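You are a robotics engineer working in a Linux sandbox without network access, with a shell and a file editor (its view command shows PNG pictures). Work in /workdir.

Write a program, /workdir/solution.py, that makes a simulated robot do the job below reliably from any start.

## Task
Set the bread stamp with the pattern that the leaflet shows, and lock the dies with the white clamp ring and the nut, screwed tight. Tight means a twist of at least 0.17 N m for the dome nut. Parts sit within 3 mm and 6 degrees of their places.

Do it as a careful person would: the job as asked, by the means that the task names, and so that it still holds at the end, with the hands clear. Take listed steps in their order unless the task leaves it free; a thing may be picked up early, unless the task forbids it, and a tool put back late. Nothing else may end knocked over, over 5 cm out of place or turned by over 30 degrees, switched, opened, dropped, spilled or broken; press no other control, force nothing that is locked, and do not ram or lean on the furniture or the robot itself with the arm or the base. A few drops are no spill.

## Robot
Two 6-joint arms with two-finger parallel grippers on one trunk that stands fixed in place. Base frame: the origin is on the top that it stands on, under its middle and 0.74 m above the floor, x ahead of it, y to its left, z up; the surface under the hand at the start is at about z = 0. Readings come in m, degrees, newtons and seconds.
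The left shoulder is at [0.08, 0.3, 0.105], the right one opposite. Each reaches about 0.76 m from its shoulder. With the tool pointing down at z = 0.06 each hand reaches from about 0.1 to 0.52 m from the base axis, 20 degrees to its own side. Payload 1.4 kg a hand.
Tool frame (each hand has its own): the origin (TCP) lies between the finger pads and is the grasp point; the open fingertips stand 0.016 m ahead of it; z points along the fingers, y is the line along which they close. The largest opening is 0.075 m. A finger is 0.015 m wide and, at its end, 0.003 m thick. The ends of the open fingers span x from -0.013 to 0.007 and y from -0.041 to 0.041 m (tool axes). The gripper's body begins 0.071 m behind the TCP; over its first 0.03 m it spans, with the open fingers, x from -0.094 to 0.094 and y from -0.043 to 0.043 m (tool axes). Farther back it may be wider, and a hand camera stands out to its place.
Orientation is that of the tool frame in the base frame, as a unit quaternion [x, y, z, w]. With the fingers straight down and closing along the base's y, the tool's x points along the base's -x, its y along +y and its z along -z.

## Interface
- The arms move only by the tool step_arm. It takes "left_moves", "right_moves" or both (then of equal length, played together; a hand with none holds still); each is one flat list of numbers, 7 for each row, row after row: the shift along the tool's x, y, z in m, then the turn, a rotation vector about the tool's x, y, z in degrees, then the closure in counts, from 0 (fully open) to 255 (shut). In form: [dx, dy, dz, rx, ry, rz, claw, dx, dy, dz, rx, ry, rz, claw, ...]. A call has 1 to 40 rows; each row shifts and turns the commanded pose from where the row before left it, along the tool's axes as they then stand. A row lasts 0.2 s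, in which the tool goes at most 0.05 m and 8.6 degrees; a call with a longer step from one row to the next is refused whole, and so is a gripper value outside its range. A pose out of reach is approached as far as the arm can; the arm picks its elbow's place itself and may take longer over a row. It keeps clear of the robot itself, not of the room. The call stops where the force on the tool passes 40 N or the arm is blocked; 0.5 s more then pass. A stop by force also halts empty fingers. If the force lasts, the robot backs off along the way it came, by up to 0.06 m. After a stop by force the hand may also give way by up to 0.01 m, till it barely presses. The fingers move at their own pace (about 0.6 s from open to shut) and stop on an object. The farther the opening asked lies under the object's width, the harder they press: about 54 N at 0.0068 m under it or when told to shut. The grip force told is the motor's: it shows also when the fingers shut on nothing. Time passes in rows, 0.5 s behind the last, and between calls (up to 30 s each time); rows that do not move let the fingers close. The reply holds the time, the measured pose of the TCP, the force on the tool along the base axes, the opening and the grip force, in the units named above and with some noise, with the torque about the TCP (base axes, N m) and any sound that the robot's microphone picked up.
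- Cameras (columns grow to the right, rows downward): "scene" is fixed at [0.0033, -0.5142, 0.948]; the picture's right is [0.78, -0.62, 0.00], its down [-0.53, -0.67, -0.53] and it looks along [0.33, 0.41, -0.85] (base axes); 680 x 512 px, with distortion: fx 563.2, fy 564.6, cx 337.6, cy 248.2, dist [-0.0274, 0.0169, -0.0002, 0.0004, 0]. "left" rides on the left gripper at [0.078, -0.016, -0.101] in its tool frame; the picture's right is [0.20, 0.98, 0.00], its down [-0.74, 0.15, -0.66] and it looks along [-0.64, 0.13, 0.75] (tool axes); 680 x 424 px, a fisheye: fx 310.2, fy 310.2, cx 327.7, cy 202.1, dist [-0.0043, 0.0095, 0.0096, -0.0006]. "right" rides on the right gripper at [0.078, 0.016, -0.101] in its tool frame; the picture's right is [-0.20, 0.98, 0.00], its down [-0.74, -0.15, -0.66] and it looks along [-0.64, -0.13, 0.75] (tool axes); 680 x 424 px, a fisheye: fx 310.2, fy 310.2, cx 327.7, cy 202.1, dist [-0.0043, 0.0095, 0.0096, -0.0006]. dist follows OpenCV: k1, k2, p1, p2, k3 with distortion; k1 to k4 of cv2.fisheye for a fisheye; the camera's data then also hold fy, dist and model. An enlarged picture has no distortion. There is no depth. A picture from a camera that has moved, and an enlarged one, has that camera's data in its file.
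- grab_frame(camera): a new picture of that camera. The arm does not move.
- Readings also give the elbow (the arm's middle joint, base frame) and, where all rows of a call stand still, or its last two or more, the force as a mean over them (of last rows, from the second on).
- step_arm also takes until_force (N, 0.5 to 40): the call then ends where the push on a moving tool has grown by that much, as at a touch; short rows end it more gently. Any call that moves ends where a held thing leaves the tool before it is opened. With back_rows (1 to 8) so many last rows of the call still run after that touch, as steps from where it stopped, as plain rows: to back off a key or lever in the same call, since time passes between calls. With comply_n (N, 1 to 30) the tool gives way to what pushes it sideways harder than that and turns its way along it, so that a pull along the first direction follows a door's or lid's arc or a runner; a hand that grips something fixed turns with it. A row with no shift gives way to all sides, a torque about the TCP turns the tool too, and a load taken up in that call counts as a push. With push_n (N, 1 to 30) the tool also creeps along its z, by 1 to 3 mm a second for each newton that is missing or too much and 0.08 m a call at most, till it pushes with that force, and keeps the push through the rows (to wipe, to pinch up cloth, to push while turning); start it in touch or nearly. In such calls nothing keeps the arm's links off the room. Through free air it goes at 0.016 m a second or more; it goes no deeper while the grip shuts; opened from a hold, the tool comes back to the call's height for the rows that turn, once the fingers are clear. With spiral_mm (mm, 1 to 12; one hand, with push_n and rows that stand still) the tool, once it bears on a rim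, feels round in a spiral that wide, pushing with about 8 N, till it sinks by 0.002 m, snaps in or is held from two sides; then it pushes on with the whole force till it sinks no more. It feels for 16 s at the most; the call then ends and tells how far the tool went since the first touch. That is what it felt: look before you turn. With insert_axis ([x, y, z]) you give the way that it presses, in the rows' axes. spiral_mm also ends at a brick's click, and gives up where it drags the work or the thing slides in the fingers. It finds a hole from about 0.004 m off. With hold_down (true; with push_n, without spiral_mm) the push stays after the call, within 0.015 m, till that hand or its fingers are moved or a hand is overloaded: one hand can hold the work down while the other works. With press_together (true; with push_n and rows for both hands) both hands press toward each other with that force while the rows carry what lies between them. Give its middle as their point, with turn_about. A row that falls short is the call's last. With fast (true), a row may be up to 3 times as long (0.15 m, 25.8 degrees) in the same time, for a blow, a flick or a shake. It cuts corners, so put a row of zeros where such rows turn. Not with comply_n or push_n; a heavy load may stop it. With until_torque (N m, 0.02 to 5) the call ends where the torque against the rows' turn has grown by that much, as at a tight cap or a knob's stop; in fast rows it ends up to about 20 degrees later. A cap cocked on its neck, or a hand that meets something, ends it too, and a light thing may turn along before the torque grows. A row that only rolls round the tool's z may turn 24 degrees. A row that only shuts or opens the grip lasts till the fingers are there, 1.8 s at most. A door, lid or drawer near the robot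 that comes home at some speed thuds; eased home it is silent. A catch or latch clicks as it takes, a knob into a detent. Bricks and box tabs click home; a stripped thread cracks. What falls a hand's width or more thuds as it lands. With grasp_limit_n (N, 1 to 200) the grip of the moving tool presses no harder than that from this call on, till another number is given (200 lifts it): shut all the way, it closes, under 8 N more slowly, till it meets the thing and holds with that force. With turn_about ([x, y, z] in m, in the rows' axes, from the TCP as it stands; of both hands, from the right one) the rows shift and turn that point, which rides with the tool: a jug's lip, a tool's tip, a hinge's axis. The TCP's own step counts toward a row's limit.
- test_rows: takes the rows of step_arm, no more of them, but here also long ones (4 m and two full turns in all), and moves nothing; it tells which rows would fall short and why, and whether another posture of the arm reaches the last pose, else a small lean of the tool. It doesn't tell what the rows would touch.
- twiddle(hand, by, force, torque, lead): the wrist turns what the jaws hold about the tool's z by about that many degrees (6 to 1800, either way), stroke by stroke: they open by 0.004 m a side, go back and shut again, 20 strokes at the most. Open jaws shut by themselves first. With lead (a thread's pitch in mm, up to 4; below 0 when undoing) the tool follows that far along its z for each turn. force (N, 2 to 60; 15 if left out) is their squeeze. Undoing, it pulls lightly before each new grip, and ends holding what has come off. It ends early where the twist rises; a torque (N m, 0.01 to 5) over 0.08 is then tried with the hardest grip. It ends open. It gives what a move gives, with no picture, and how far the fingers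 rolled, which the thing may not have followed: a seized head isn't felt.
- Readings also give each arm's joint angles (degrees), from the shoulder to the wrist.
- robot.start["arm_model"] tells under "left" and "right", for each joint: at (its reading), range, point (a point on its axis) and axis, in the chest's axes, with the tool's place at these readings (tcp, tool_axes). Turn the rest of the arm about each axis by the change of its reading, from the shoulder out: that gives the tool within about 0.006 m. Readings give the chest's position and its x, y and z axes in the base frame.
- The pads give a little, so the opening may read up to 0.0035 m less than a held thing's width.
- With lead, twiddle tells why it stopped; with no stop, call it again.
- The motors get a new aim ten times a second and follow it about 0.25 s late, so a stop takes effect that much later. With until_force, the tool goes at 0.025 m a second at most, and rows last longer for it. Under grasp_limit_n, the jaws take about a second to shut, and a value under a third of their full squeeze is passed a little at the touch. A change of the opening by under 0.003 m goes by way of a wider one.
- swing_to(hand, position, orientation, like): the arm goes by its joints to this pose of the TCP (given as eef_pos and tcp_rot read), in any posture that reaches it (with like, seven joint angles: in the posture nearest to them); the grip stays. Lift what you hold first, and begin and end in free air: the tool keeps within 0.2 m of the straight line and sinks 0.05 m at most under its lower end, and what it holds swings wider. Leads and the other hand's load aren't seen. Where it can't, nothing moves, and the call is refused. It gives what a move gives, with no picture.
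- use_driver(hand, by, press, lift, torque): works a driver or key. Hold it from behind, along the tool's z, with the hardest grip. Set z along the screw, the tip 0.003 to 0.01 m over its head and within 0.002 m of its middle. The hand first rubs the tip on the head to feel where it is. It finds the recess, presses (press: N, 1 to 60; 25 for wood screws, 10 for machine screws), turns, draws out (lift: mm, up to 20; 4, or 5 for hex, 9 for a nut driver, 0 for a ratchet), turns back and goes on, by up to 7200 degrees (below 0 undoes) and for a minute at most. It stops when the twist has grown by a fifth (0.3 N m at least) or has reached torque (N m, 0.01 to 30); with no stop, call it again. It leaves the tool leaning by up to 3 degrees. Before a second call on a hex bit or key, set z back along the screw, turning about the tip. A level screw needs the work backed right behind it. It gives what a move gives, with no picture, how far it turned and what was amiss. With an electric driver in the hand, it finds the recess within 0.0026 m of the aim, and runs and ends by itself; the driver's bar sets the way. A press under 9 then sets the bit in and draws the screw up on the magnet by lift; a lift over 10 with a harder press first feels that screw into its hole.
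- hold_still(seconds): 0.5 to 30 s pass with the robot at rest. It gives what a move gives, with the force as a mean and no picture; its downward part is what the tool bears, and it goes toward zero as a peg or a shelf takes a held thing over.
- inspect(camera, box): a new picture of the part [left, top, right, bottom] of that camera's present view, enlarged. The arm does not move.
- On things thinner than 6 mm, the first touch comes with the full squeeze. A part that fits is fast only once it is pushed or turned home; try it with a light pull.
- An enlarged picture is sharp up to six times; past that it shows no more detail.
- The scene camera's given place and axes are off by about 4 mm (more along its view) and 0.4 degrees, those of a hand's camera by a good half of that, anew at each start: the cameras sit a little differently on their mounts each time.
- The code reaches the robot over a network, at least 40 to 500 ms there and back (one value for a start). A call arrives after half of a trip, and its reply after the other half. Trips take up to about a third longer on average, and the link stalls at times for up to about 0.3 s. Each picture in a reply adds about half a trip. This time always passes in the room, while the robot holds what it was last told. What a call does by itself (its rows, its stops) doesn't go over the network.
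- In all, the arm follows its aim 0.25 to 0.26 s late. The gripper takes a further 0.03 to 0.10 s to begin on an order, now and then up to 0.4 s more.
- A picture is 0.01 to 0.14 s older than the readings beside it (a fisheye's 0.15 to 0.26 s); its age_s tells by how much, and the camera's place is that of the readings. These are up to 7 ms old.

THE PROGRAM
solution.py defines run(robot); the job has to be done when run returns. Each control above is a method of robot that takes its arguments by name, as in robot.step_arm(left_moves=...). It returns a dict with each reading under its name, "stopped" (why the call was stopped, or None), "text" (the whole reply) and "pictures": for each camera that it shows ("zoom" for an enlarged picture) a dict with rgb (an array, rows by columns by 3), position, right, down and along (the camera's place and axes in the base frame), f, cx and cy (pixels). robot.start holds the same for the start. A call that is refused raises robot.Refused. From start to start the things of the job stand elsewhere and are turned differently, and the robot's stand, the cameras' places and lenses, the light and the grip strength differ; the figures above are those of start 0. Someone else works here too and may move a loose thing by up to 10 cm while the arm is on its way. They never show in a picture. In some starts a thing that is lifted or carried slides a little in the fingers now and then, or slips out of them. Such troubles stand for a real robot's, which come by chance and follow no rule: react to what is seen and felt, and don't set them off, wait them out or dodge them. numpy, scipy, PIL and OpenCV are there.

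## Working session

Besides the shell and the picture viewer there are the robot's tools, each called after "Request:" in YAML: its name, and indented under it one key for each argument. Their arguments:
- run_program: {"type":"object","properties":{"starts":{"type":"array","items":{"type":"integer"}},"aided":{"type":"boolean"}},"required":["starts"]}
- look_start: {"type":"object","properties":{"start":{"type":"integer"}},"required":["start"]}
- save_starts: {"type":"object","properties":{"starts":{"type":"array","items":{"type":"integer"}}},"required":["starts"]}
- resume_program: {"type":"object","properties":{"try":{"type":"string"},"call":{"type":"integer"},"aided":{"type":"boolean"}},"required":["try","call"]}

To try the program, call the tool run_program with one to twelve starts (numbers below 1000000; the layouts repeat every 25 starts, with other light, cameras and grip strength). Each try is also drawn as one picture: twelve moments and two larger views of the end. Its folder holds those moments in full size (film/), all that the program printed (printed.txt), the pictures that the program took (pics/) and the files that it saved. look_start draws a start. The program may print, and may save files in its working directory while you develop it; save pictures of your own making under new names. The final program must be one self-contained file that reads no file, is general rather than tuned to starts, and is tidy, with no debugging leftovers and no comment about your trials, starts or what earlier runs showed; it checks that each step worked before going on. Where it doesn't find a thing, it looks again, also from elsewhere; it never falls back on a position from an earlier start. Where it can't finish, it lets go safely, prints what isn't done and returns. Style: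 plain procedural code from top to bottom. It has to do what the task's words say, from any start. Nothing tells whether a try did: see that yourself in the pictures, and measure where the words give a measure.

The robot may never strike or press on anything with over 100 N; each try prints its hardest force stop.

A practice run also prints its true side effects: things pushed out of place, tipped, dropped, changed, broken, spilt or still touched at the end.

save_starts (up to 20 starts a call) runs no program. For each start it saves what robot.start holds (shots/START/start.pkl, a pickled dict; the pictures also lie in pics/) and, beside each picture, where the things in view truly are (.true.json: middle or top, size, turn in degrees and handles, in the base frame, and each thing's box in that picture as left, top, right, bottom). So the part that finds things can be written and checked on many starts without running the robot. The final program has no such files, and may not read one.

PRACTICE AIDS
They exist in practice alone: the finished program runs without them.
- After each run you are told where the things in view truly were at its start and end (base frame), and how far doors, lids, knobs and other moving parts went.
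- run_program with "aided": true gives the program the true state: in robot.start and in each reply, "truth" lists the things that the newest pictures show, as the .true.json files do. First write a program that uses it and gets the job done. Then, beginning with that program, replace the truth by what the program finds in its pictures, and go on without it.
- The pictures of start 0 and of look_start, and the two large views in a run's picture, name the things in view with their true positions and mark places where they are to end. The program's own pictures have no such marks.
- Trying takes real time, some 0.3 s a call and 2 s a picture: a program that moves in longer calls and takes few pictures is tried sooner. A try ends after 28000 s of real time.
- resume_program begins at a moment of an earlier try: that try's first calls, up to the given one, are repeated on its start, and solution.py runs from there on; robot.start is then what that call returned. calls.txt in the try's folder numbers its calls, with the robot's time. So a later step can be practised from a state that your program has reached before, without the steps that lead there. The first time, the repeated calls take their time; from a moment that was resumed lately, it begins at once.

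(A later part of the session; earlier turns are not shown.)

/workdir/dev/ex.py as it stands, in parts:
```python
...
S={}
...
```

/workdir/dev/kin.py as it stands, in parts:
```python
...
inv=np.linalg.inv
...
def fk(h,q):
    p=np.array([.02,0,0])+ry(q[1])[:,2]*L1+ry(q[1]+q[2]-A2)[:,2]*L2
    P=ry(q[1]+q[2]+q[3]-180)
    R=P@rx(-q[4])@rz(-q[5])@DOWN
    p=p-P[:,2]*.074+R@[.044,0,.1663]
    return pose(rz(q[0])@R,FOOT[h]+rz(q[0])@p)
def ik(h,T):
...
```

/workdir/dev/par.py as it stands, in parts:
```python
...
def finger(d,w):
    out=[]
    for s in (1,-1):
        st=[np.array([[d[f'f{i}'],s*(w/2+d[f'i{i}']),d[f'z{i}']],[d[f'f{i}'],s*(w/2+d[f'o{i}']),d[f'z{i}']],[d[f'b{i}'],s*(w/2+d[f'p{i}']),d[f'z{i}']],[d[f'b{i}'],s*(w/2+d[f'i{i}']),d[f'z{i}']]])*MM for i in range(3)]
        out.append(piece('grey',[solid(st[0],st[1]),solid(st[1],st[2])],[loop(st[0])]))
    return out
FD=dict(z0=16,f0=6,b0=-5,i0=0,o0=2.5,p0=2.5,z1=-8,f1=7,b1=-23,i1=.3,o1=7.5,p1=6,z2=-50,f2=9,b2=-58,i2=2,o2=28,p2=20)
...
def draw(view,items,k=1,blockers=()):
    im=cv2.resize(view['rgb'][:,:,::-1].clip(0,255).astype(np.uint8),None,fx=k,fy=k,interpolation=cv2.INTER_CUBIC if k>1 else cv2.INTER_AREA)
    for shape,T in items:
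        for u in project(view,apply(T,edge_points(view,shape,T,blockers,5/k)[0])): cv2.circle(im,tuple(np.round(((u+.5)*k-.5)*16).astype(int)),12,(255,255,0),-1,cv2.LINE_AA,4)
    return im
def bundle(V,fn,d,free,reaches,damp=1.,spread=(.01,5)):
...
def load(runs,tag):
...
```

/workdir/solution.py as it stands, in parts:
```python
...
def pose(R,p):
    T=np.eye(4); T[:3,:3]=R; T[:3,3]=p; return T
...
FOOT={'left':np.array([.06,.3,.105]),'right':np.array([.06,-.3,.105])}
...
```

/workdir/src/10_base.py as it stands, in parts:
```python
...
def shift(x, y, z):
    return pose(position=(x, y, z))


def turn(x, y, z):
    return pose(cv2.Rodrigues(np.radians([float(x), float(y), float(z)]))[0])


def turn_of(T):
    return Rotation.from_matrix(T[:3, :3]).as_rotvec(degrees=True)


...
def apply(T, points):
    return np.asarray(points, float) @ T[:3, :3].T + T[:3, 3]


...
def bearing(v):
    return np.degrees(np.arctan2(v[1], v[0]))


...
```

View /workdir/dev/a.jpg

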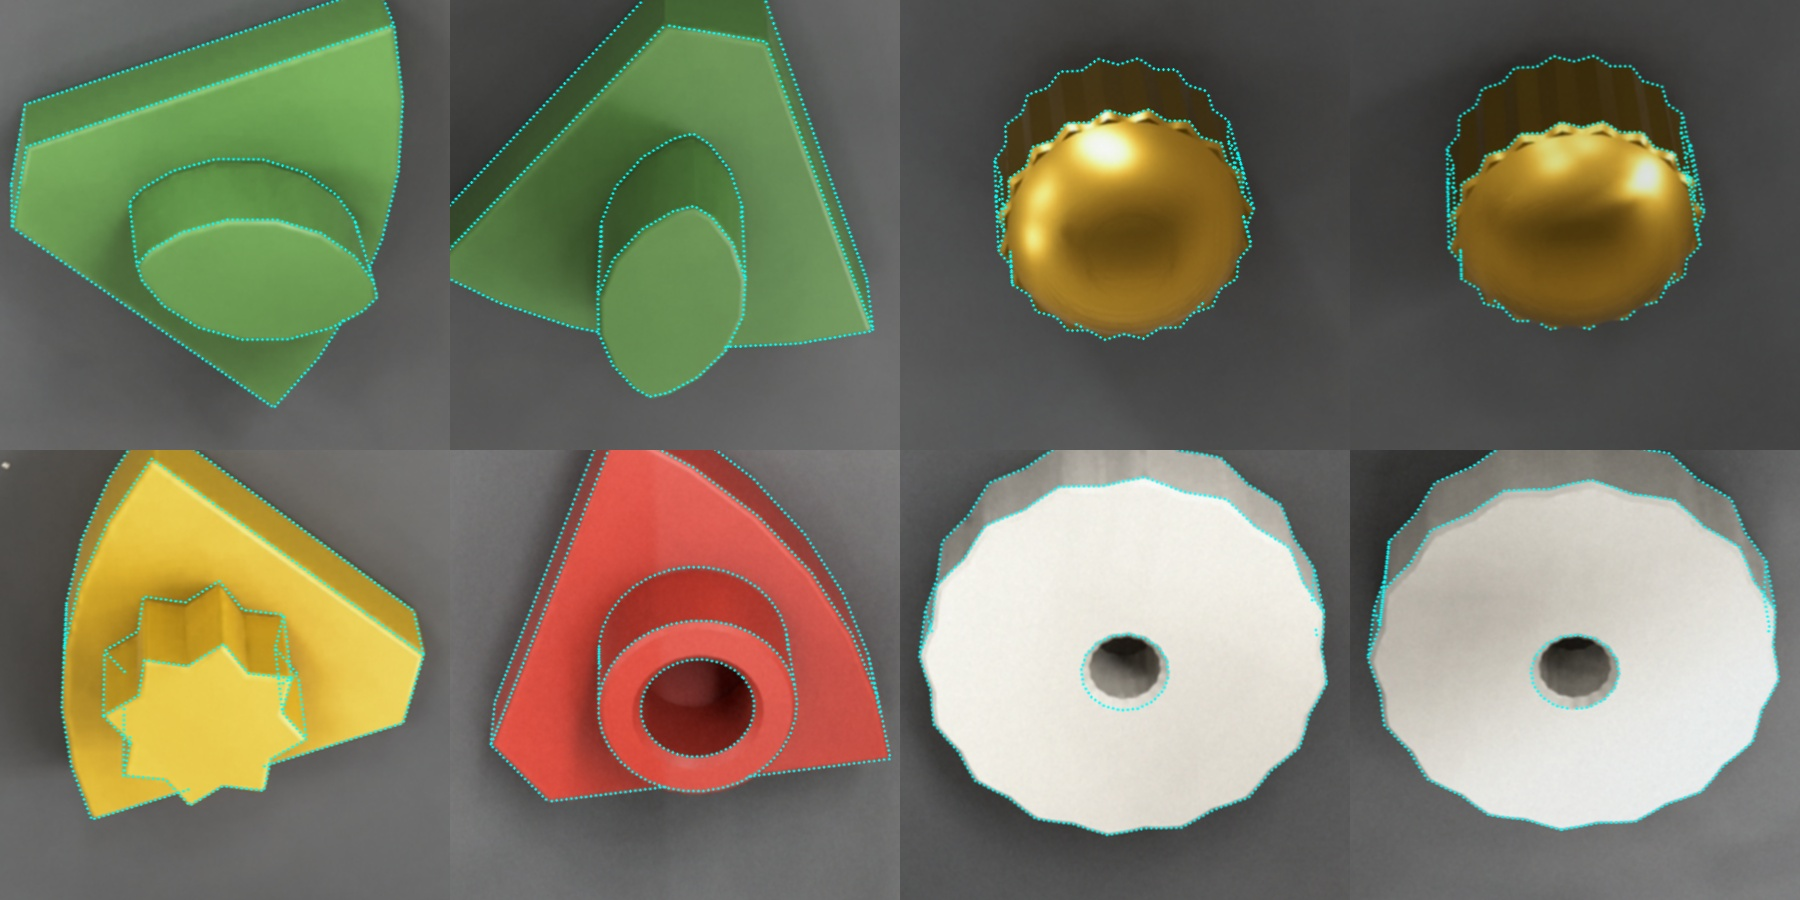

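```bash
cd /workdir/dev; cat > k1.py <<'E'
from par import *
from scipy.optimize import least_squares
O=pickle.load(open('obs_head.pkl','rb'))+pickle.load(open('obs_obj.pkl','rb'))
for run in ('007_start4',):
  for h in ('right','left'):
    V=[o for o in O if o['run']==run and o['h']==h]
    def res(x,show=False):
        r=[]
        for o in V:
            G=kin.fk(h,kin.ik(h,o['G'])+x[:6])@shift(*x[6:9]*MM); S=G@inv(o['G'])@o['seen']
            e=np.r_[(S[:3,3]-o['W'][:3,3])*1000,turn_of(S@inv(o['W']))]
            if o['kind'] in('nut','ring'): e[5]=0
            if show: print(o['kind'][:4],np.round(kin.ik(h,o['G'])[[0,1,5]]),e.round(1))
            r+=list(e*np.r_[1,1,1,2,2,2]*(.1 if o['kind']=='nut' else 1))
        return np.r_[r,x[:6]/5,x[6:9]/2]
    s=least_squares(res,np.zeros(9),loss='soft_l1'); print(run,h,s.x); res(s.x,True)
E
python3 k1.py; cat > f2.py <<'E'
from par import *
V=load(('006_start4','006_start29','006_start54','008_start4'),'fing')
V=[v for v in V if v['w']>1]
d=dict(FD)
for v in V:
    v['kind']=v['w']; v['bl']=[]; v['T0']=v['T']=inv(v['view']['pose'])@v['G']; v['grp']=v['run'][4:]+v['h']
def sync():
    for g in sorted(set(v['grp'] for v in V)):
        v=[v for v in V if v['grp']==g and v['w']>70][-1]
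        T,q=fit(v['view'],finger(d,v['w']),v['T0'],(),(.003,.2),(24,12,5,3)); D=inv(v['T0'])@T
        for u in V:
            if u['grp']==g: u['T']=u['T0']@D
        yield g,D[:3,3]*1000,turn_of(D),round(q,2)
for R in ([14]*2,[12]*2,[8]*2,[6]*2,[5]*2,[4]*2,[3]*2):
    out=list(sync())
    import io,contextlib
    with contextlib.redirect_stdout(io.StringIO()) as f: bundle(V,finger,d,['b0','o0','z1','f1','b1','i1','o1','b2','i2','o2'],R,5,(.0001,.02))
print(f.getvalue())
for o in out: print(*o)
cv2.imwrite('/workdir/dev/a.jpg',np.hstack([draw(V[i]['view'],[(finger(d,V[i]['w']),V[i]['T'])]) for i in (3,-8,-1)]))
E
python3 f2.py
```

```text
007_start4 right [  2.17  -2.81   4.91  -6.86  -0.09   0.23   0.37   0.9  -12.52]
head [33. 15. -1.] [ 0.7 -0.6  4.3 -0.1  0.3 -0.1]
head [31. 14. 88.] [ 0.4  0.4  4.1 -0.1  0.4 -0.1]
head [32. 16.  0.] [-0.1  0.9  3.9 -0.   0.3  0.2]
head [ 34.  14. -88.] [0.4 0.6 4.3 0.1 0.3 0.2]
head [33.  1. -0.] [-2.1 -1.6 -0.2  0.5  0.5 -0.1]
gree [-6. -7. 81.] [ 2.3  5.8 -1.9  0.2  1.1 -0.4]
gree [3. 0. 1.] [ 2.5  5.7 -0.1  0.3  0.8  0.3]
gree [ 11.  -6. -81.] [ 0.5  3.2 -2.4 -0.3  0.9  0.2]
nut [-34.  31.  85.] [18.6 19.7 12.   0.2  0.3  0. ]
nut [-30.  39.   1.] [19.  19.4 13.6  0.1  0.1  0. ]
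nut [-25.  32. -85.] [15.6 17.9 13.   0.4 -0.1  0. ]
yell [ 48. -13.  80.] [  2.9 -11.8  -3.2  -0.6   0.1  -0.2]
yell [57. -6.  0.] [  4.  -12.8  -1.4   0.1  -0.2  -0. ]
yell [ 67. -13. -80.] [  6.6 -15.8  -2.6  -0.1  -0.4  -0. ]
007_start4 left [-0.98 -0.73  0.56 -0.83 -1.82 -2.05  1.19 -0.61 -1.81]
head [-58.  44.  88.] [ 1.3  1.2  2.7 -0.1 -0.1 -0. ]
head [-55.  44. -88.] [-0.5 -0.1  3.7 -0.4  0.3 -0. ]
head [-56.  27.  -0.] [-1.3 -1.7  3.3 -0.3  0.2 -0.2]
red [-19.  51.  86.] [ 0.2 -1.4 -0.7  1.1  0.3 -0.1]
red [-11.  51. -85.] [ 0.6 -0.6 -0.7 -0.6  0.5 -0.1]
gree [-26.   6.  83.] [ 0.5 -0.9 -2.9  0.5 -0.1 -0.1]
gree [-20.  13.   0.] [ 1.5  0.7 -2.7  0.4  0.4  0.1]
gree [-13.   7. -83.] [ 0.9  1.3 -2.9 -0.1  0.1 -0.1]
ring [-41.  13.  84.] [0.7 1.3 1.2 0.5 0.  0. ]
ring [-35.  19.   1.] [-0.5  1.4  1.   0.5  0.3  0. ]
ring [-29.  13. -83.] [ 0.2 -0.1  0.7  0.2  0.3  0. ]
yell [-65.  18.  84.] [-0.5 -0.1 -0.6 -0.3  0.3  0.1]
yell [-59.  25.   0.] [-0.4  0.4 -0.  -0.1  0.8 -0.1]
yell [-53.  19. -84.] [ 0.2  1.2 -0.5  0.2  0.7  0.2]Traceback (most recent call last):
  File "/workdir/dev/f2.py", line 17, in <module>
    with contextlib.redirect_stdout(io.StringIO()) as f: bundle(V,finger,d,['b0','o0','z1','f1','b1','i1','o1','b2','i2','o2'],R,5,(.0001,.02))
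                                                         ~~~~~~^^^^^^^^^^^^^^^^^^^^^^^^^^^^^^^^^^^^^^^^^^^^^^^^^^^^^^^^^^^^^^^^^^^^^^^^^^^^^^^^
  File "/workdir/dev/par.py", line 53, in bundle
    P,A,O=edge_points(view,sh,T,v['bl'],4); n,off,w=edge_matches(view,sh,T,P,A,O,reach)
                                                    ~~~~~~~~~~~~^^^^^^^^^^^^^^^^^^^^^^^
  File "<string>", line 114, in edge_matches
  File "<string>", line 114, in <genexpr>
  File "<string>", line 38, in sample
cv2.error: OpenCV(4.12.0) /io/opencv/modules/imgproc/src/imgwarp.cpp:1703: error: (-215:Assertion failed) !_map1.empty() in function 'remap'
```

View /workdir/dev/a.jpg

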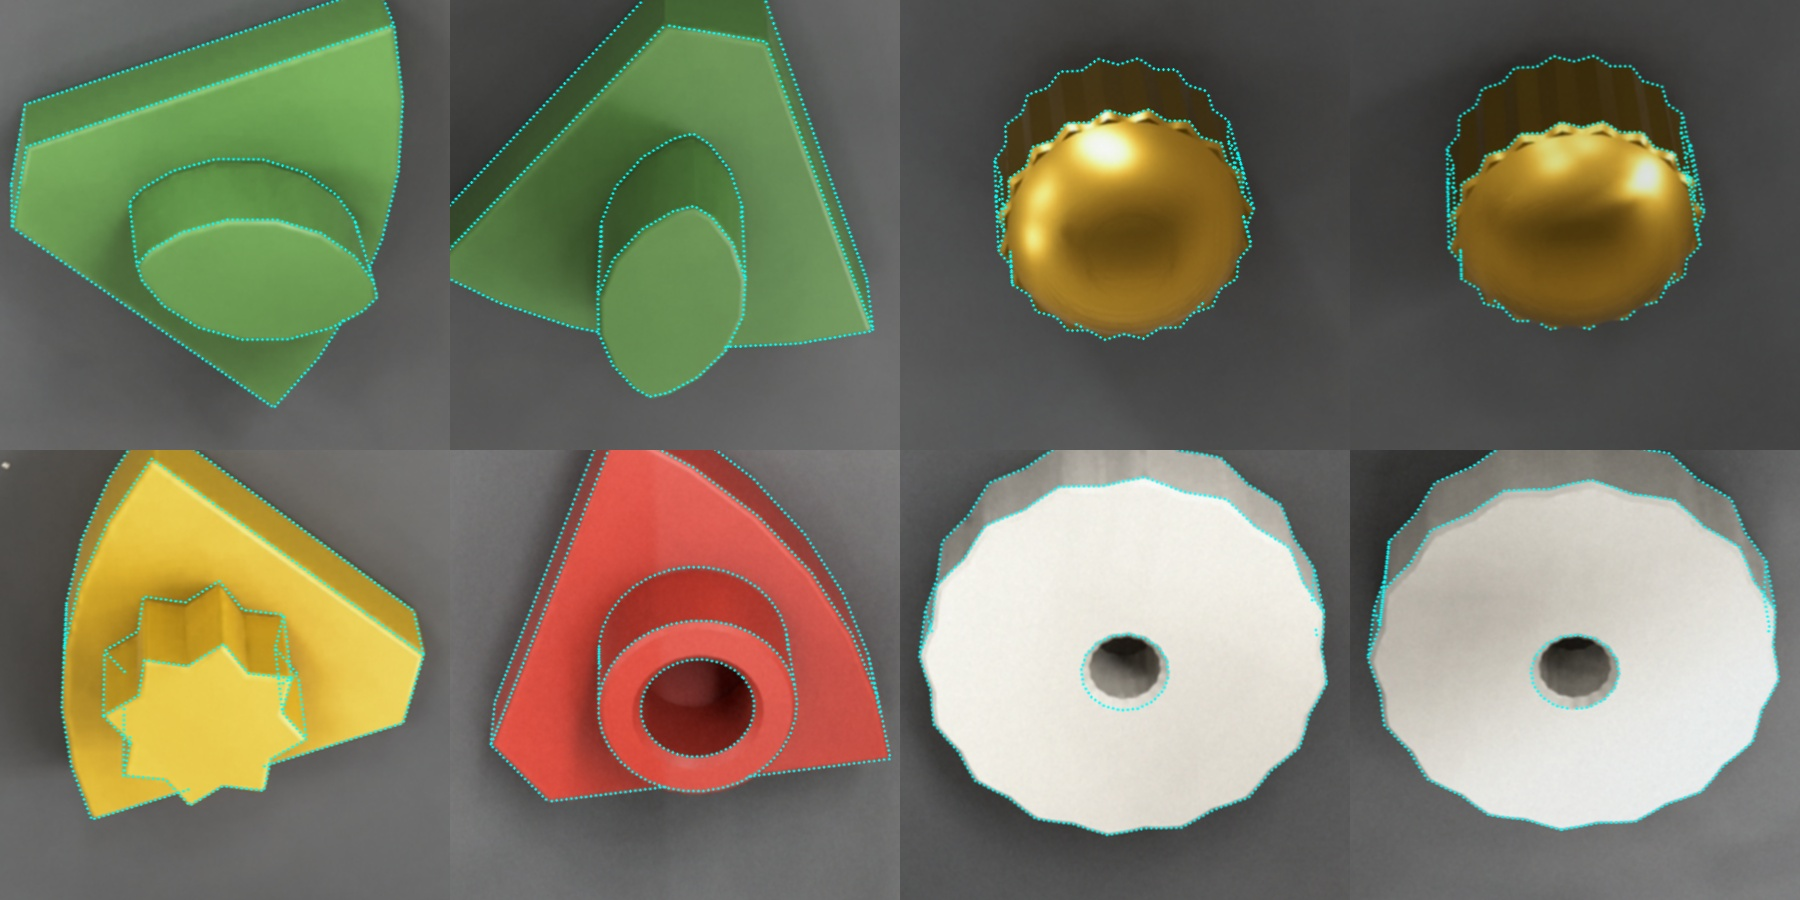

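```bash
cd /workdir/dev; cat > k1.py <<'E'
from par import *
from scipy.optimize import least_squares
O=pickle.load(open('obs_head.pkl','rb'))+pickle.load(open('obs_obj.pkl','rb'))
for run in ('007_start4','007_start29'):
  for h in ('right','left'):
    V=[o for o in O if o['run'][4:]==run[4:] and o['h']==h]
    def res(x,show=False):
        r=[]
        for o in V:
            G=shift(*x[9:12]*MM)@kin.fk(h,kin.ik(h,o['G'])+x[:6])@shift(*x[6:9]*MM); S=G@inv(o['G'])@o['seen']
            e=np.r_[(S[:3,3]-o['W'][:3,3])*1000,turn_of(S@inv(o['W']))]
            if o['kind'] in('nut','ring'): e[5]=0
            if show: print(o['kind'][:4],np.round(kin.ik(h,o['G'])[[0,1,5]]),e.round(1),((o['seen'][:3,3]-o['W'][:3,3])*1000).round(1))
            r+=list(e*np.r_[1,1,1,2,2,2]*(.3 if o['kind']=='nut' else 1))
        return np.r_[r,x[:6]/5,x[6:9]/2,x[9:]/20]
    s=least_squares(res,np.zeros(12),loss='soft_l1'); print(run,h,s.x,np.std(s.fun)); res(s.x,h=='right' and run[-1]=='4')
E
python3 k1.py; sed -i "s/^V=\[v for v in V if v\['w'\]>1\]/V=[v for v in V if v['w']>1 and (v['w']<30 or v['view']['f']<1500)]/" f2.py; sed -i 's/(3,-8,-1)/(3,-6,-1)/' f2.py; python3 f2.py
```

```text
007_start4 right [ -0.27   0.35   0.35  -5.64  -0.26  -2.18   0.78   1.45  -0.26 -21.06   3.02   5.5 ] 0.5704306344800512
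head [33. 15. -1.] [ 0.3 -0.8  0.2  0.   0.1 -0.2] [ -2.7 -19.3  -1.4]
head [31. 14. 88.] [ 0.6  0.5  0.5 -0.   0.2 -0.1] [ -4.4 -18.2  -1.9]
head [32. 16.  0.] [-0.6  0.5 -0.2  0.1  0.1  0.2] [ -3.6 -17.8  -1.7]
head [ 34.  14. -88.] [0.3 0.4 0.6 0.2 0.1 0.2] [ -2.9 -16.9  -1.6]
head [33.  1. -0.] [ 0.7 -0.3  0.2  0.1 -0.1 -0.2] [ -2.9 -18.6  -7.2]
head [32. 14. 31.] [-0.4  0.2 -0.3 -0.1  0.1 -0.1] [ -3.8 -18.5  -2.4]
head [ 32.  15. -26.] [-0.4  0.3  0.1  0.1  0.1  0.2] [ -2.8 -17.3  -1.7]
head [ 35.   8. -13.] [-0.1  0.1  0.4  0.   0.   0.1] [ -4.5 -22.5  -4.3]
head [40. 18. 71.] [-0.8  1.8  0.3  0.   0.2  0. ] [ -4.3 -20.6   0.2]
head [ 21. -20. -31.] [ 0.1 -0.6  0.7  0.2  0.3  0.1] [ -3.3 -14.1 -15.4]
gree [-6. -7. 81.] [-0.6 -2.  -0.7  0.2  0.9 -0.4] [-6.  -3.  -4.3]
gree [3. 0. 1.] [ 0.3 -0.5 -0.8  0.3  0.6  0.3] [-4.  -4.7 -1.6]
gree [ 11.  -6. -81.] [-0.8  0.  -1.3 -0.3  0.7  0.2] [-5.4 -6.9 -4.3]
nut [-34.  31.  85.] [ 1.8 -0.3  4.3  0.1  0.2  0. ] [ 1.7 11.5  1.7]
nut [-30.  39.   1.] [ 1.1 -0.3  4.  -0.1 -0.1  0. ] [1.2 9.9 4.6]
nut [-25.  32. -85.] [ 1.  -1.3  5.   0.3 -0.3  0. ] [0.2 7.8 2.8]
yell [ 48. -13.  80.] [ 0.1 -0.2 -0.4 -0.4 -0.  -0.2] [  3.2 -23.3  -2.9]
yell [57. -6.  0.] [ 0.3  0.6 -0.7  0.3 -0.3 -0. ] [  7.1 -23.8  -0.2]
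yell [ 67. -13. -80.] [ 0.6 -0.   0.1  0.  -0.5 -0. ] [  9.9 -26.5  -1.5]
007_start4 left [-0.7  -0.61  0.48 -0.9  -1.87 -1.78  1.38 -0.66 -2.97 -1.78 -1.36 -0.83] 1.0014429821443502
007_start29 right [ -0.39   0.34   0.76  -6.12  -0.31  -2.24   0.24  -1.04  -1.29 -22.76   2.75   6.16] 1.2438307922696754
007_start29 left [-0.79 -0.44  0.24 -0.77 -2.01 -1.67  0.2  -0.28 -2.74 -2.85  0.09 -0.37] 1.0112544310017175
{'z0': 16.0, 'f0': 6.0, 'b0': -6.25, 'i0': 0.0, 'o0': 2.83, 'p0': 2.5, 'z1': -10.01, 'f1': 5.92, 'b1': -28.3, 'i1': 0.67, 'o1': 7.46, 'p1': 6.0, 'z2': -50.0, 'f2': 9.0, 'b2': -64.42, 'i2': 3.2, 'o2': 27.57, 'p2': 20.0} [0.68 0.42 0.14 0.84 0.67 0.61 0.81 0.49 0.36 0.84 0.66 0.61 0.8  0.54 0.58 0.83 0.66 0.6  0.89 0.67 0.56 0.38 0.41 0.51]

start29left [ 0.2  -0.07  3.1 ] [ 0.19  0.05 -0.17] 0.85
start29right [-0.85  0.81 -1.4 ] [ 0.07  0.04 -0.07] 0.81
start4left [-0.41  0.96  2.83] [-0.02  0.05  0.04] 0.84
start4right [ 0.33 -1.5  -1.03] [-0.1  -0.02  0.1 ] 0.89
start54left [-2.26  1.18  2.5 ] [ 0.03  0.07 -0.01] 0.82
start54right [1.08 0.05 0.86] [-0.03  0.02 -0.  ] 0.8
```

View /workdir/dev/a.jpg

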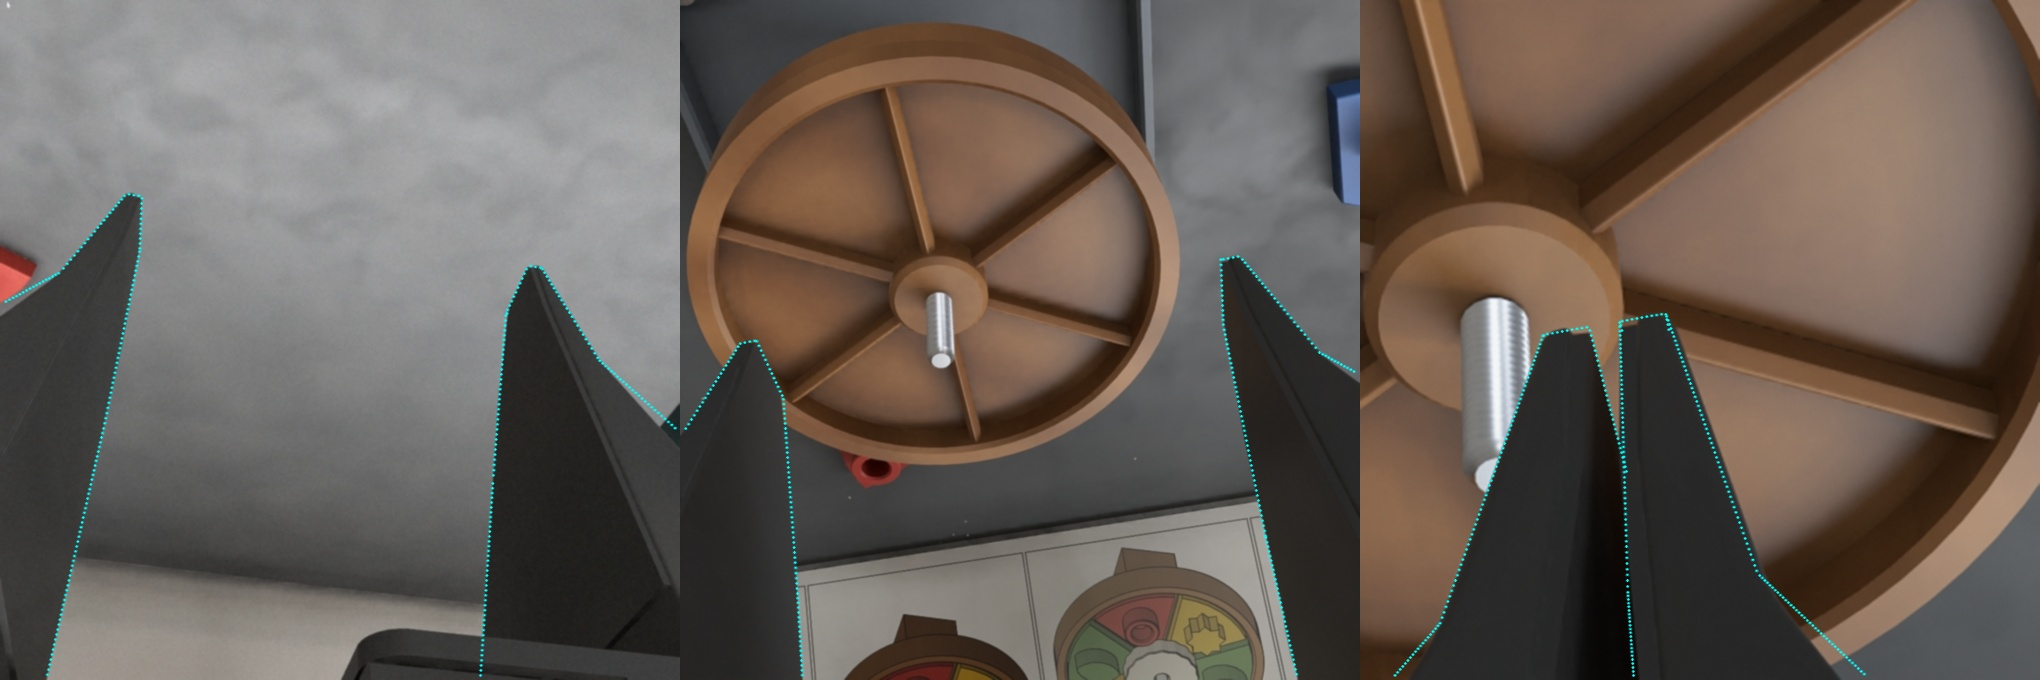

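```bash
cd /workdir
cat > dev/reach.py <<'E'
from par import *
import json
LO=np.array([-145,-86,17,-84,-84,-114.]);HI=np.array([145,116,170,84,84,114.])
def mintilt(h,P,yaws=range(-110,111,10)):
    a=bearing(np.array(P)-kin.FOOT[h])
    for t in sorted(range(-60,76,3),key=abs):
        ys=[]
        for y in yaws:
            T=shift(*P)@turn(0,0,a)@turn(0,-t,0)@turn(0,0,y)@pose(kin.DOWN)@shift(0,0,-.011)
            q=kin.ik(h,T)
            if q is not None and (q>LO).all() and (q<HI).all() and q[2]>32: ys.append(y)
        if ys: return t
for s in range(25):
    T={}
    for s2 in (s,s+25):
      for c in ['scene','right','left']:
        if s2<40:
          for t in json.load(open(f'/workdir/shots/{s2}/pics/000_{c}.true.json'))['things']: T[(t['name'],tuple(t['centre']))]=t
    H=[t for t in T.values() if 'head' in t['name']][0]; Lf=[t for t in T.values() if 'leaflet' in t['name']][0]
    WH=shift(*H['centre'][:2],.0745)@turn(0,0,H['yaw']); WL=shift(*Lf['centre'][:2],0)@turn(0,0,Lf['yaw'])@shift(0,-.0965,0)
    out=[]
    for t in T.values():
        if 'stamp' in t['name'] or 'block' in t['name']: continue
        m=[mintilt(h,[*t['centre'][:2],.014]) for h in kin.FOOT]
        ph=apply(inv(WH),t['centre']); pl=apply(inv(WL),t['centre'])
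        if min(abs(x) if x is not None else 99 for x in m)>0 or abs(ph[:2]).max()<.11 or (pl[1]>-.07 and abs(pl[0])<.25) or norm(t['centre'])<.17: out.append(f"{t['name'][:4]}{m} h{(ph[:2]*100).round()} l{(pl[:2]*100).round()} m{norm(t['centre']):.2f}")
    print(s,'stud',[mintilt(h,apply(WH,[0,0,.045]),[0]) for h in kin.FOOT],'pock',[max(mintilt(h,apply(WH@turn(0,0,60*k),[.035,0,.025]),[0]) for k in range(6)) for h in kin.FOOT],' | '.join(out).replace('.]',']').replace('. ',' '))
E
cd dev; python3 reach.py
```

```text
0 stud [36, 9] pock [39, 12] ring[15, 18] h[-13  13] l[-13  -7] m0.57 | leaf[30, 9] h[-2 13] l[-2 -6] m0.58 | sun [18, 0] h[10 -9] l[ 10 -28] m0.41
1 stud [15, 6] pock [18, 9] ring[12, 3] h[-10   9] l[-9 -9] m0.51 | leaf[18, 0] h[-3 13] l[-2 -5] m0.49 | sun [0, 0] h[ 11 -17] l[ 14 -34] m0.17 | sun [21, 39] h[-27   9] l[-26 -10] m0.63
2 stud [36, 9] pock [39, 12] ring[6, 24] h[-20  11] l[-25  -6] m0.55 | leaf[33, 3] h[ 1 12] l[-4 -5] m0.57
3 stud [27, 3] pock [33, 6] leaf[0, 15] h[-22  10] l[-18  -7] m0.50 | clam[3, 3] h[-12  10] l[-9 -7] m0.49
4 stud [24, 0] pock [27, 0] 
5 stud [30, 15] pock [36, 21] leaf[0, 15] h[-15  12] l[-16  -5] m0.47 | ring[12, 0] h[  2 -10] l[  2 -27] m0.43 | dome[None, 45] h[41  1] l[ 41 -16] m0.83
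6 stud [36, 3] pock [42, 3] leaf[33, 0] h[-2 14] l[-2 -5] m0.55
7 stud [3, 21] pock [3, 27] sun [0, 0] h[-30   1] l[-30 -18] m0.12 | leaf[45, None] h[36 -0] l[ 36 -19] m0.73 | dome[27, 36] h[27 -6] l[ 27 -25] m0.64
8 stud [30, 15] pock [36, 21] ring[33, 6] h[12  2] l[ 13 -16] m0.58 | dome[None, 6] h[ 29 -10] l[ 30 -28] m0.69
9 stud [30, 15] pock [36, 21] ring[0, 12] h[-8 10] l[-9 -8] m0.49 | sun [36, 3] h[13  0] l[ 12 -16] m0.58 | sun [0, 15] h[-17  12] l[-19  -6] m0.45
10 stud [12, 3] pock [15, 3] leaf[0, 0] h[-22  -4] l[-24 -22] m0.16 | sun [0, 0] h[-34  -7] l[-36 -25] m0.14
11 stud [24, 0] pock [27, 0] 
12 stud [21, 6] pock [24, 9] clam[0, 0] h[-11 -24] l[-13 -39] m0.16
13 stud [0, 15] pock [0, 18] ring[0, 15] h[ 5 11] l[ 0 -7] m0.46
14 stud [21, 6] pock [24, 9] ring[0, 0] h[ -7 -11] l[ -6 -28] m0.28 | ring[36, 0] h[14 11] l[14 -6] m0.54 | clam[3, 9] h[-9 12] l[-9 -5] m0.51
15 stud [36, 9] pock [39, 12] ring[12, 21] h[-16  12] l[-28  -5] m0.56 | sun [27, 57] h[-24  23] l[-37   5] m0.68
16 stud [21, 15] pock [27, 21] sun [27, 9] h[ 6 12] l[ 8 -5] m0.57
17 stud [21, 9] pock [24, 9] ring[None, 6] h[35 -6] l[ 36 -23] m0.69
18 stud [27, 12] pock [33, 15] dome[39, 0] h[12 10] l[16 -3] m0.57
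19 stud [21, 15] pock [27, 21] sun [3, 39] h[-18  12] l[-14  -7] m0.58 | leaf[0, 0] h[  9 -10] l[ 14 -28] m0.36
20 stud [21, 15] pock [27, 21] dome[9, 0] h[10 -2] l[ 18 -21] m0.44
21 stud [15, 6] pock [18, 9] leaf[24, 72] h[-36   7] l[-29  -8] m0.69 | sun [9, 27] h[-22   5] l[-16 -10] m0.57 | clam[9, 42] h[-29   3] l[-23 -12] m0.61
22 stud [27, 12] pock [33, 15] dome[42, 0] h[13 10] l[ 4 -6] m0.58
23 stud [15, 3] pock [18, 3] ring[0, 18] h[-20  13] l[-20  -5] m0.48 | sun [0, 0] h[ -9 -23] l[ -8 -41] m0.11 | sun [0, 0] h[-8 11] l[-7 -6] m0.45 | leaf[21, 0] h[ 8 12] l[ 8 -5] m0.48 | dome[27, 0] h[13 11] l[14 -6] m0.50
24 stud [27, 3] pock [33, 6] sun [9, 6] h[-10  12] l[-10  -7] m0.51
```

```bash
cd /workdir; ls -la . src dev runs; cat src/10_base.py src/20_shape_tools.py
```

```text
.:
total 44
drwxr-xr-x  8 agent agent 4096 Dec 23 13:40 .
drwxr-xr-x 22 root  root  4096 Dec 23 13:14 ..
drwxr-xr-x  2 agent agent 4096 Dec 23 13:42 dev
drwxr-xr-x  2 agent agent 4096 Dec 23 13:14 pics
drwxr-xr-x 11 agent agent 4096 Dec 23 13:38 runs
drwxr-xr-x 42 agent agent 4096 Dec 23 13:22 shots
-rw-r--r--  1 agent agent 5277 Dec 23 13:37 solution.py
drwxr-xr-x  2 agent agent 4096 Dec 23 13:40 src
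drwxr-xr-x  3 agent agent 4096 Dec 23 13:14 start0

dev:
total 4284
drwxr-xr-x 2 agent agent    4096 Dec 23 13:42 .
drwxr-xr-x 8 agent agent    4096 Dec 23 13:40 ..
-rw-r--r-- 1 agent agent  236348 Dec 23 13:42 a.jpg
-rw-r--r-- 1 agent agent  248951 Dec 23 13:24 b.jpg
-rw-r--r-- 1 agent agent    2365 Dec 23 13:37 col.py
-rw-r--r-- 1 agent agent    1762 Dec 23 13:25 e1.py
-rw-r--r-- 1 agent agent    1378 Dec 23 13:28 e2.py
-rw-r--r-- 1 agent agent    1104 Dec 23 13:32 e3.py
-rw-r--r-- 1 agent agent     819 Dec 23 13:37 e4.py
-rw-r--r-- 1 agent agent    2990 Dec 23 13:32 ex.py
-rw-r--r-- 1 agent agent     650 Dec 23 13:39 f1.py
-rw-r--r-- 1 agent agent    1026 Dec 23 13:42 f2.py
-rw-r--r-- 1 agent agent    1099 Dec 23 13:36 g1.py
-rw-r--r-- 1 agent agent     825 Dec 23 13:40 g2.py
-rw-r--r-- 1 agent agent    1876 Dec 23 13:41 g3.py
-rw-r--r-- 1 agent agent    7553 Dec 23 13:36 geo.py
-rw-r--r-- 1 agent agent     944 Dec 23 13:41 k1.py
-rw-r--r-- 1 agent agent    1468 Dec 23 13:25 kin.py
-rw-r--r-- 1 agent agent    1952 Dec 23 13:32 leaf0.py
-rw-r--r-- 1 agent agent 1539092 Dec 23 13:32 leaflet.png
-rw-r--r-- 1 agent agent  593172 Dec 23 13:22 m0.jpg
-rw-r--r-- 1 agent agent  521404 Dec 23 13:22 m1.jpg
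-rw-r--r-- 1 agent agent  583372 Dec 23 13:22 m2.jpg
-rw-r--r-- 1 agent agent  528637 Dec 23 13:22 m3.jpg
-rw-r--r-- 1 agent agent     393 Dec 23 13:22 mont.py
-rw-r--r-- 1 agent agent   11115 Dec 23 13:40 obs_head.pkl
-rw-r--r-- 1 agent agent   18895 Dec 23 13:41 obs_obj.pkl
-rw-r--r-- 1 agent agent    5176 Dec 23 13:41 par.py
-rw-r--r-- 1 agent agent    1706 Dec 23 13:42 reach.py

runs:
total 44
drwxr-xr-x 11 agent agent 4096 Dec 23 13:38 .
drwxr-xr-x  8 agent agent 4096 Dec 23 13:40 ..
drwxr-xr-x  3 agent agent 4096 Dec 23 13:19 002_start1
drwxr-xr-x  4 agent agent 4096 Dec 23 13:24 004_start4
drwxr-xr-x  4 agent agent 4096 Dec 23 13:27 005_start4
drwxr-xr-x  4 agent agent 4096 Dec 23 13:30 006_start29
drwxr-xr-x  4 agent agent 4096 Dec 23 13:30 006_start4
drwxr-xr-x  4 agent agent 4096 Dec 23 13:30 006_start54
drwxr-xr-x  4 agent agent 4096 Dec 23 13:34 007_start29
drwxr-xr-x  4 agent agent 4096 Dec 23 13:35 007_start4
drwxr-xr-x  4 agent agent 4096 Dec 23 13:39 008_start4

src:
total 28
drwxr-xr-x 2 agent agent 4096 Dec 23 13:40 .
drwxr-xr-x 8 agent agent 4096 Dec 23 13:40 ..
-rw-r--r-- 1 agent agent 1322 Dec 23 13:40 10_base.py
-rw-r--r-- 1 agent agent 1111 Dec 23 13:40 20_shape_tools.py
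-rw-r--r-- 1 agent agent 9900 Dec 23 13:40 30_fit.py
import cv2
import numpy as np
from scipy.spatial import ConvexHull
from scipy.spatial.transform import Rotation

MM = 0.001
inv = np.linalg.inv
norm = np.linalg.norm


# ---------------------------------------------------------------- poses (4 x 4 matrices, angles in degrees)

def pose(rotation=np.eye(3), position=(0, 0, 0)):
    T = np.eye(4)
    T[:3, :3], T[:3, 3] = rotation, position
    return T


def shift(x, y, z):
    return pose(position=(x, y, z))


def turn(x, y, z):
    return pose(cv2.Rodrigues(np.radians([float(x), float(y), float(z)]))[0])


def turn_of(T):
    return Rotation.from_matrix(T[:3, :3]).as_rotvec(degrees=True)


def turn_onto(a, b):
    """The shortest turn that takes direction a to direction b."""
    axis = np.cross(a, b)
    return turn(*axis / (norm(axis) + 1e-12) * np.degrees(np.arctan2(norm(axis), np.dot(a, b))))


def apply(T, points):
    return np.asarray(points, float) @ T[:3, :3].T + T[:3, 3]


def unit(v):
    return v / (norm(v, axis=-1, keepdims=True) + 1e-12)


def wrap(angle, period=360):
    return (angle + period / 2) % period - period / 2


def bearing(v):
    return np.degrees(np.arctan2(v[1], v[0]))


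def tilt_of(T):
    return np.degrees(np.arccos(np.clip(T[2, 2], -1, 1)))


def ramp(x, zero, one):
    return np.clip((x - zero) / (one - zero), 0, 1)


# ---------------------------------------------------------------- shapes of the things (given in mm)

def circle(radius, count, inner=None, x=0):
    """A regular polygon; with inner, every second corner lies at that radius."""
    a = np.arange(count) * 2 * np.pi / count
    r = np.where(np.arange(count) % 2, inner or radius, radius)
    return np.c_[x + r * np.cos(a), r * np.sin(a)]


def level(outline, z):
    return np.c_[outline, np.full(len(outline), z)] * MM


def loop(points):
    return np.stack([points, np.roll(points, -1, 0)], 1)


def solid(low, high, slack=0.15):
    """A body between two outlines. It hides what lies behind its hull, less the slack."""
    planes = np.unique(np.round(ConvexHull(np.r_[low, high]).equations, 6), axis=0)
    planes[:, 3] += np.where(abs(planes[:, 2]) > 0.99, 0.1, slack) * MM
    return dict(low=low, high=high, planes=planes)


def prism(outline, bottom, top, slack=0.15):
    return solid(level(outline, bottom), level(outline, top), slack)


def piece(colour, solids, edges):
    return dict(colour=colour, solids=solids, edges=np.concatenate(edges))
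```

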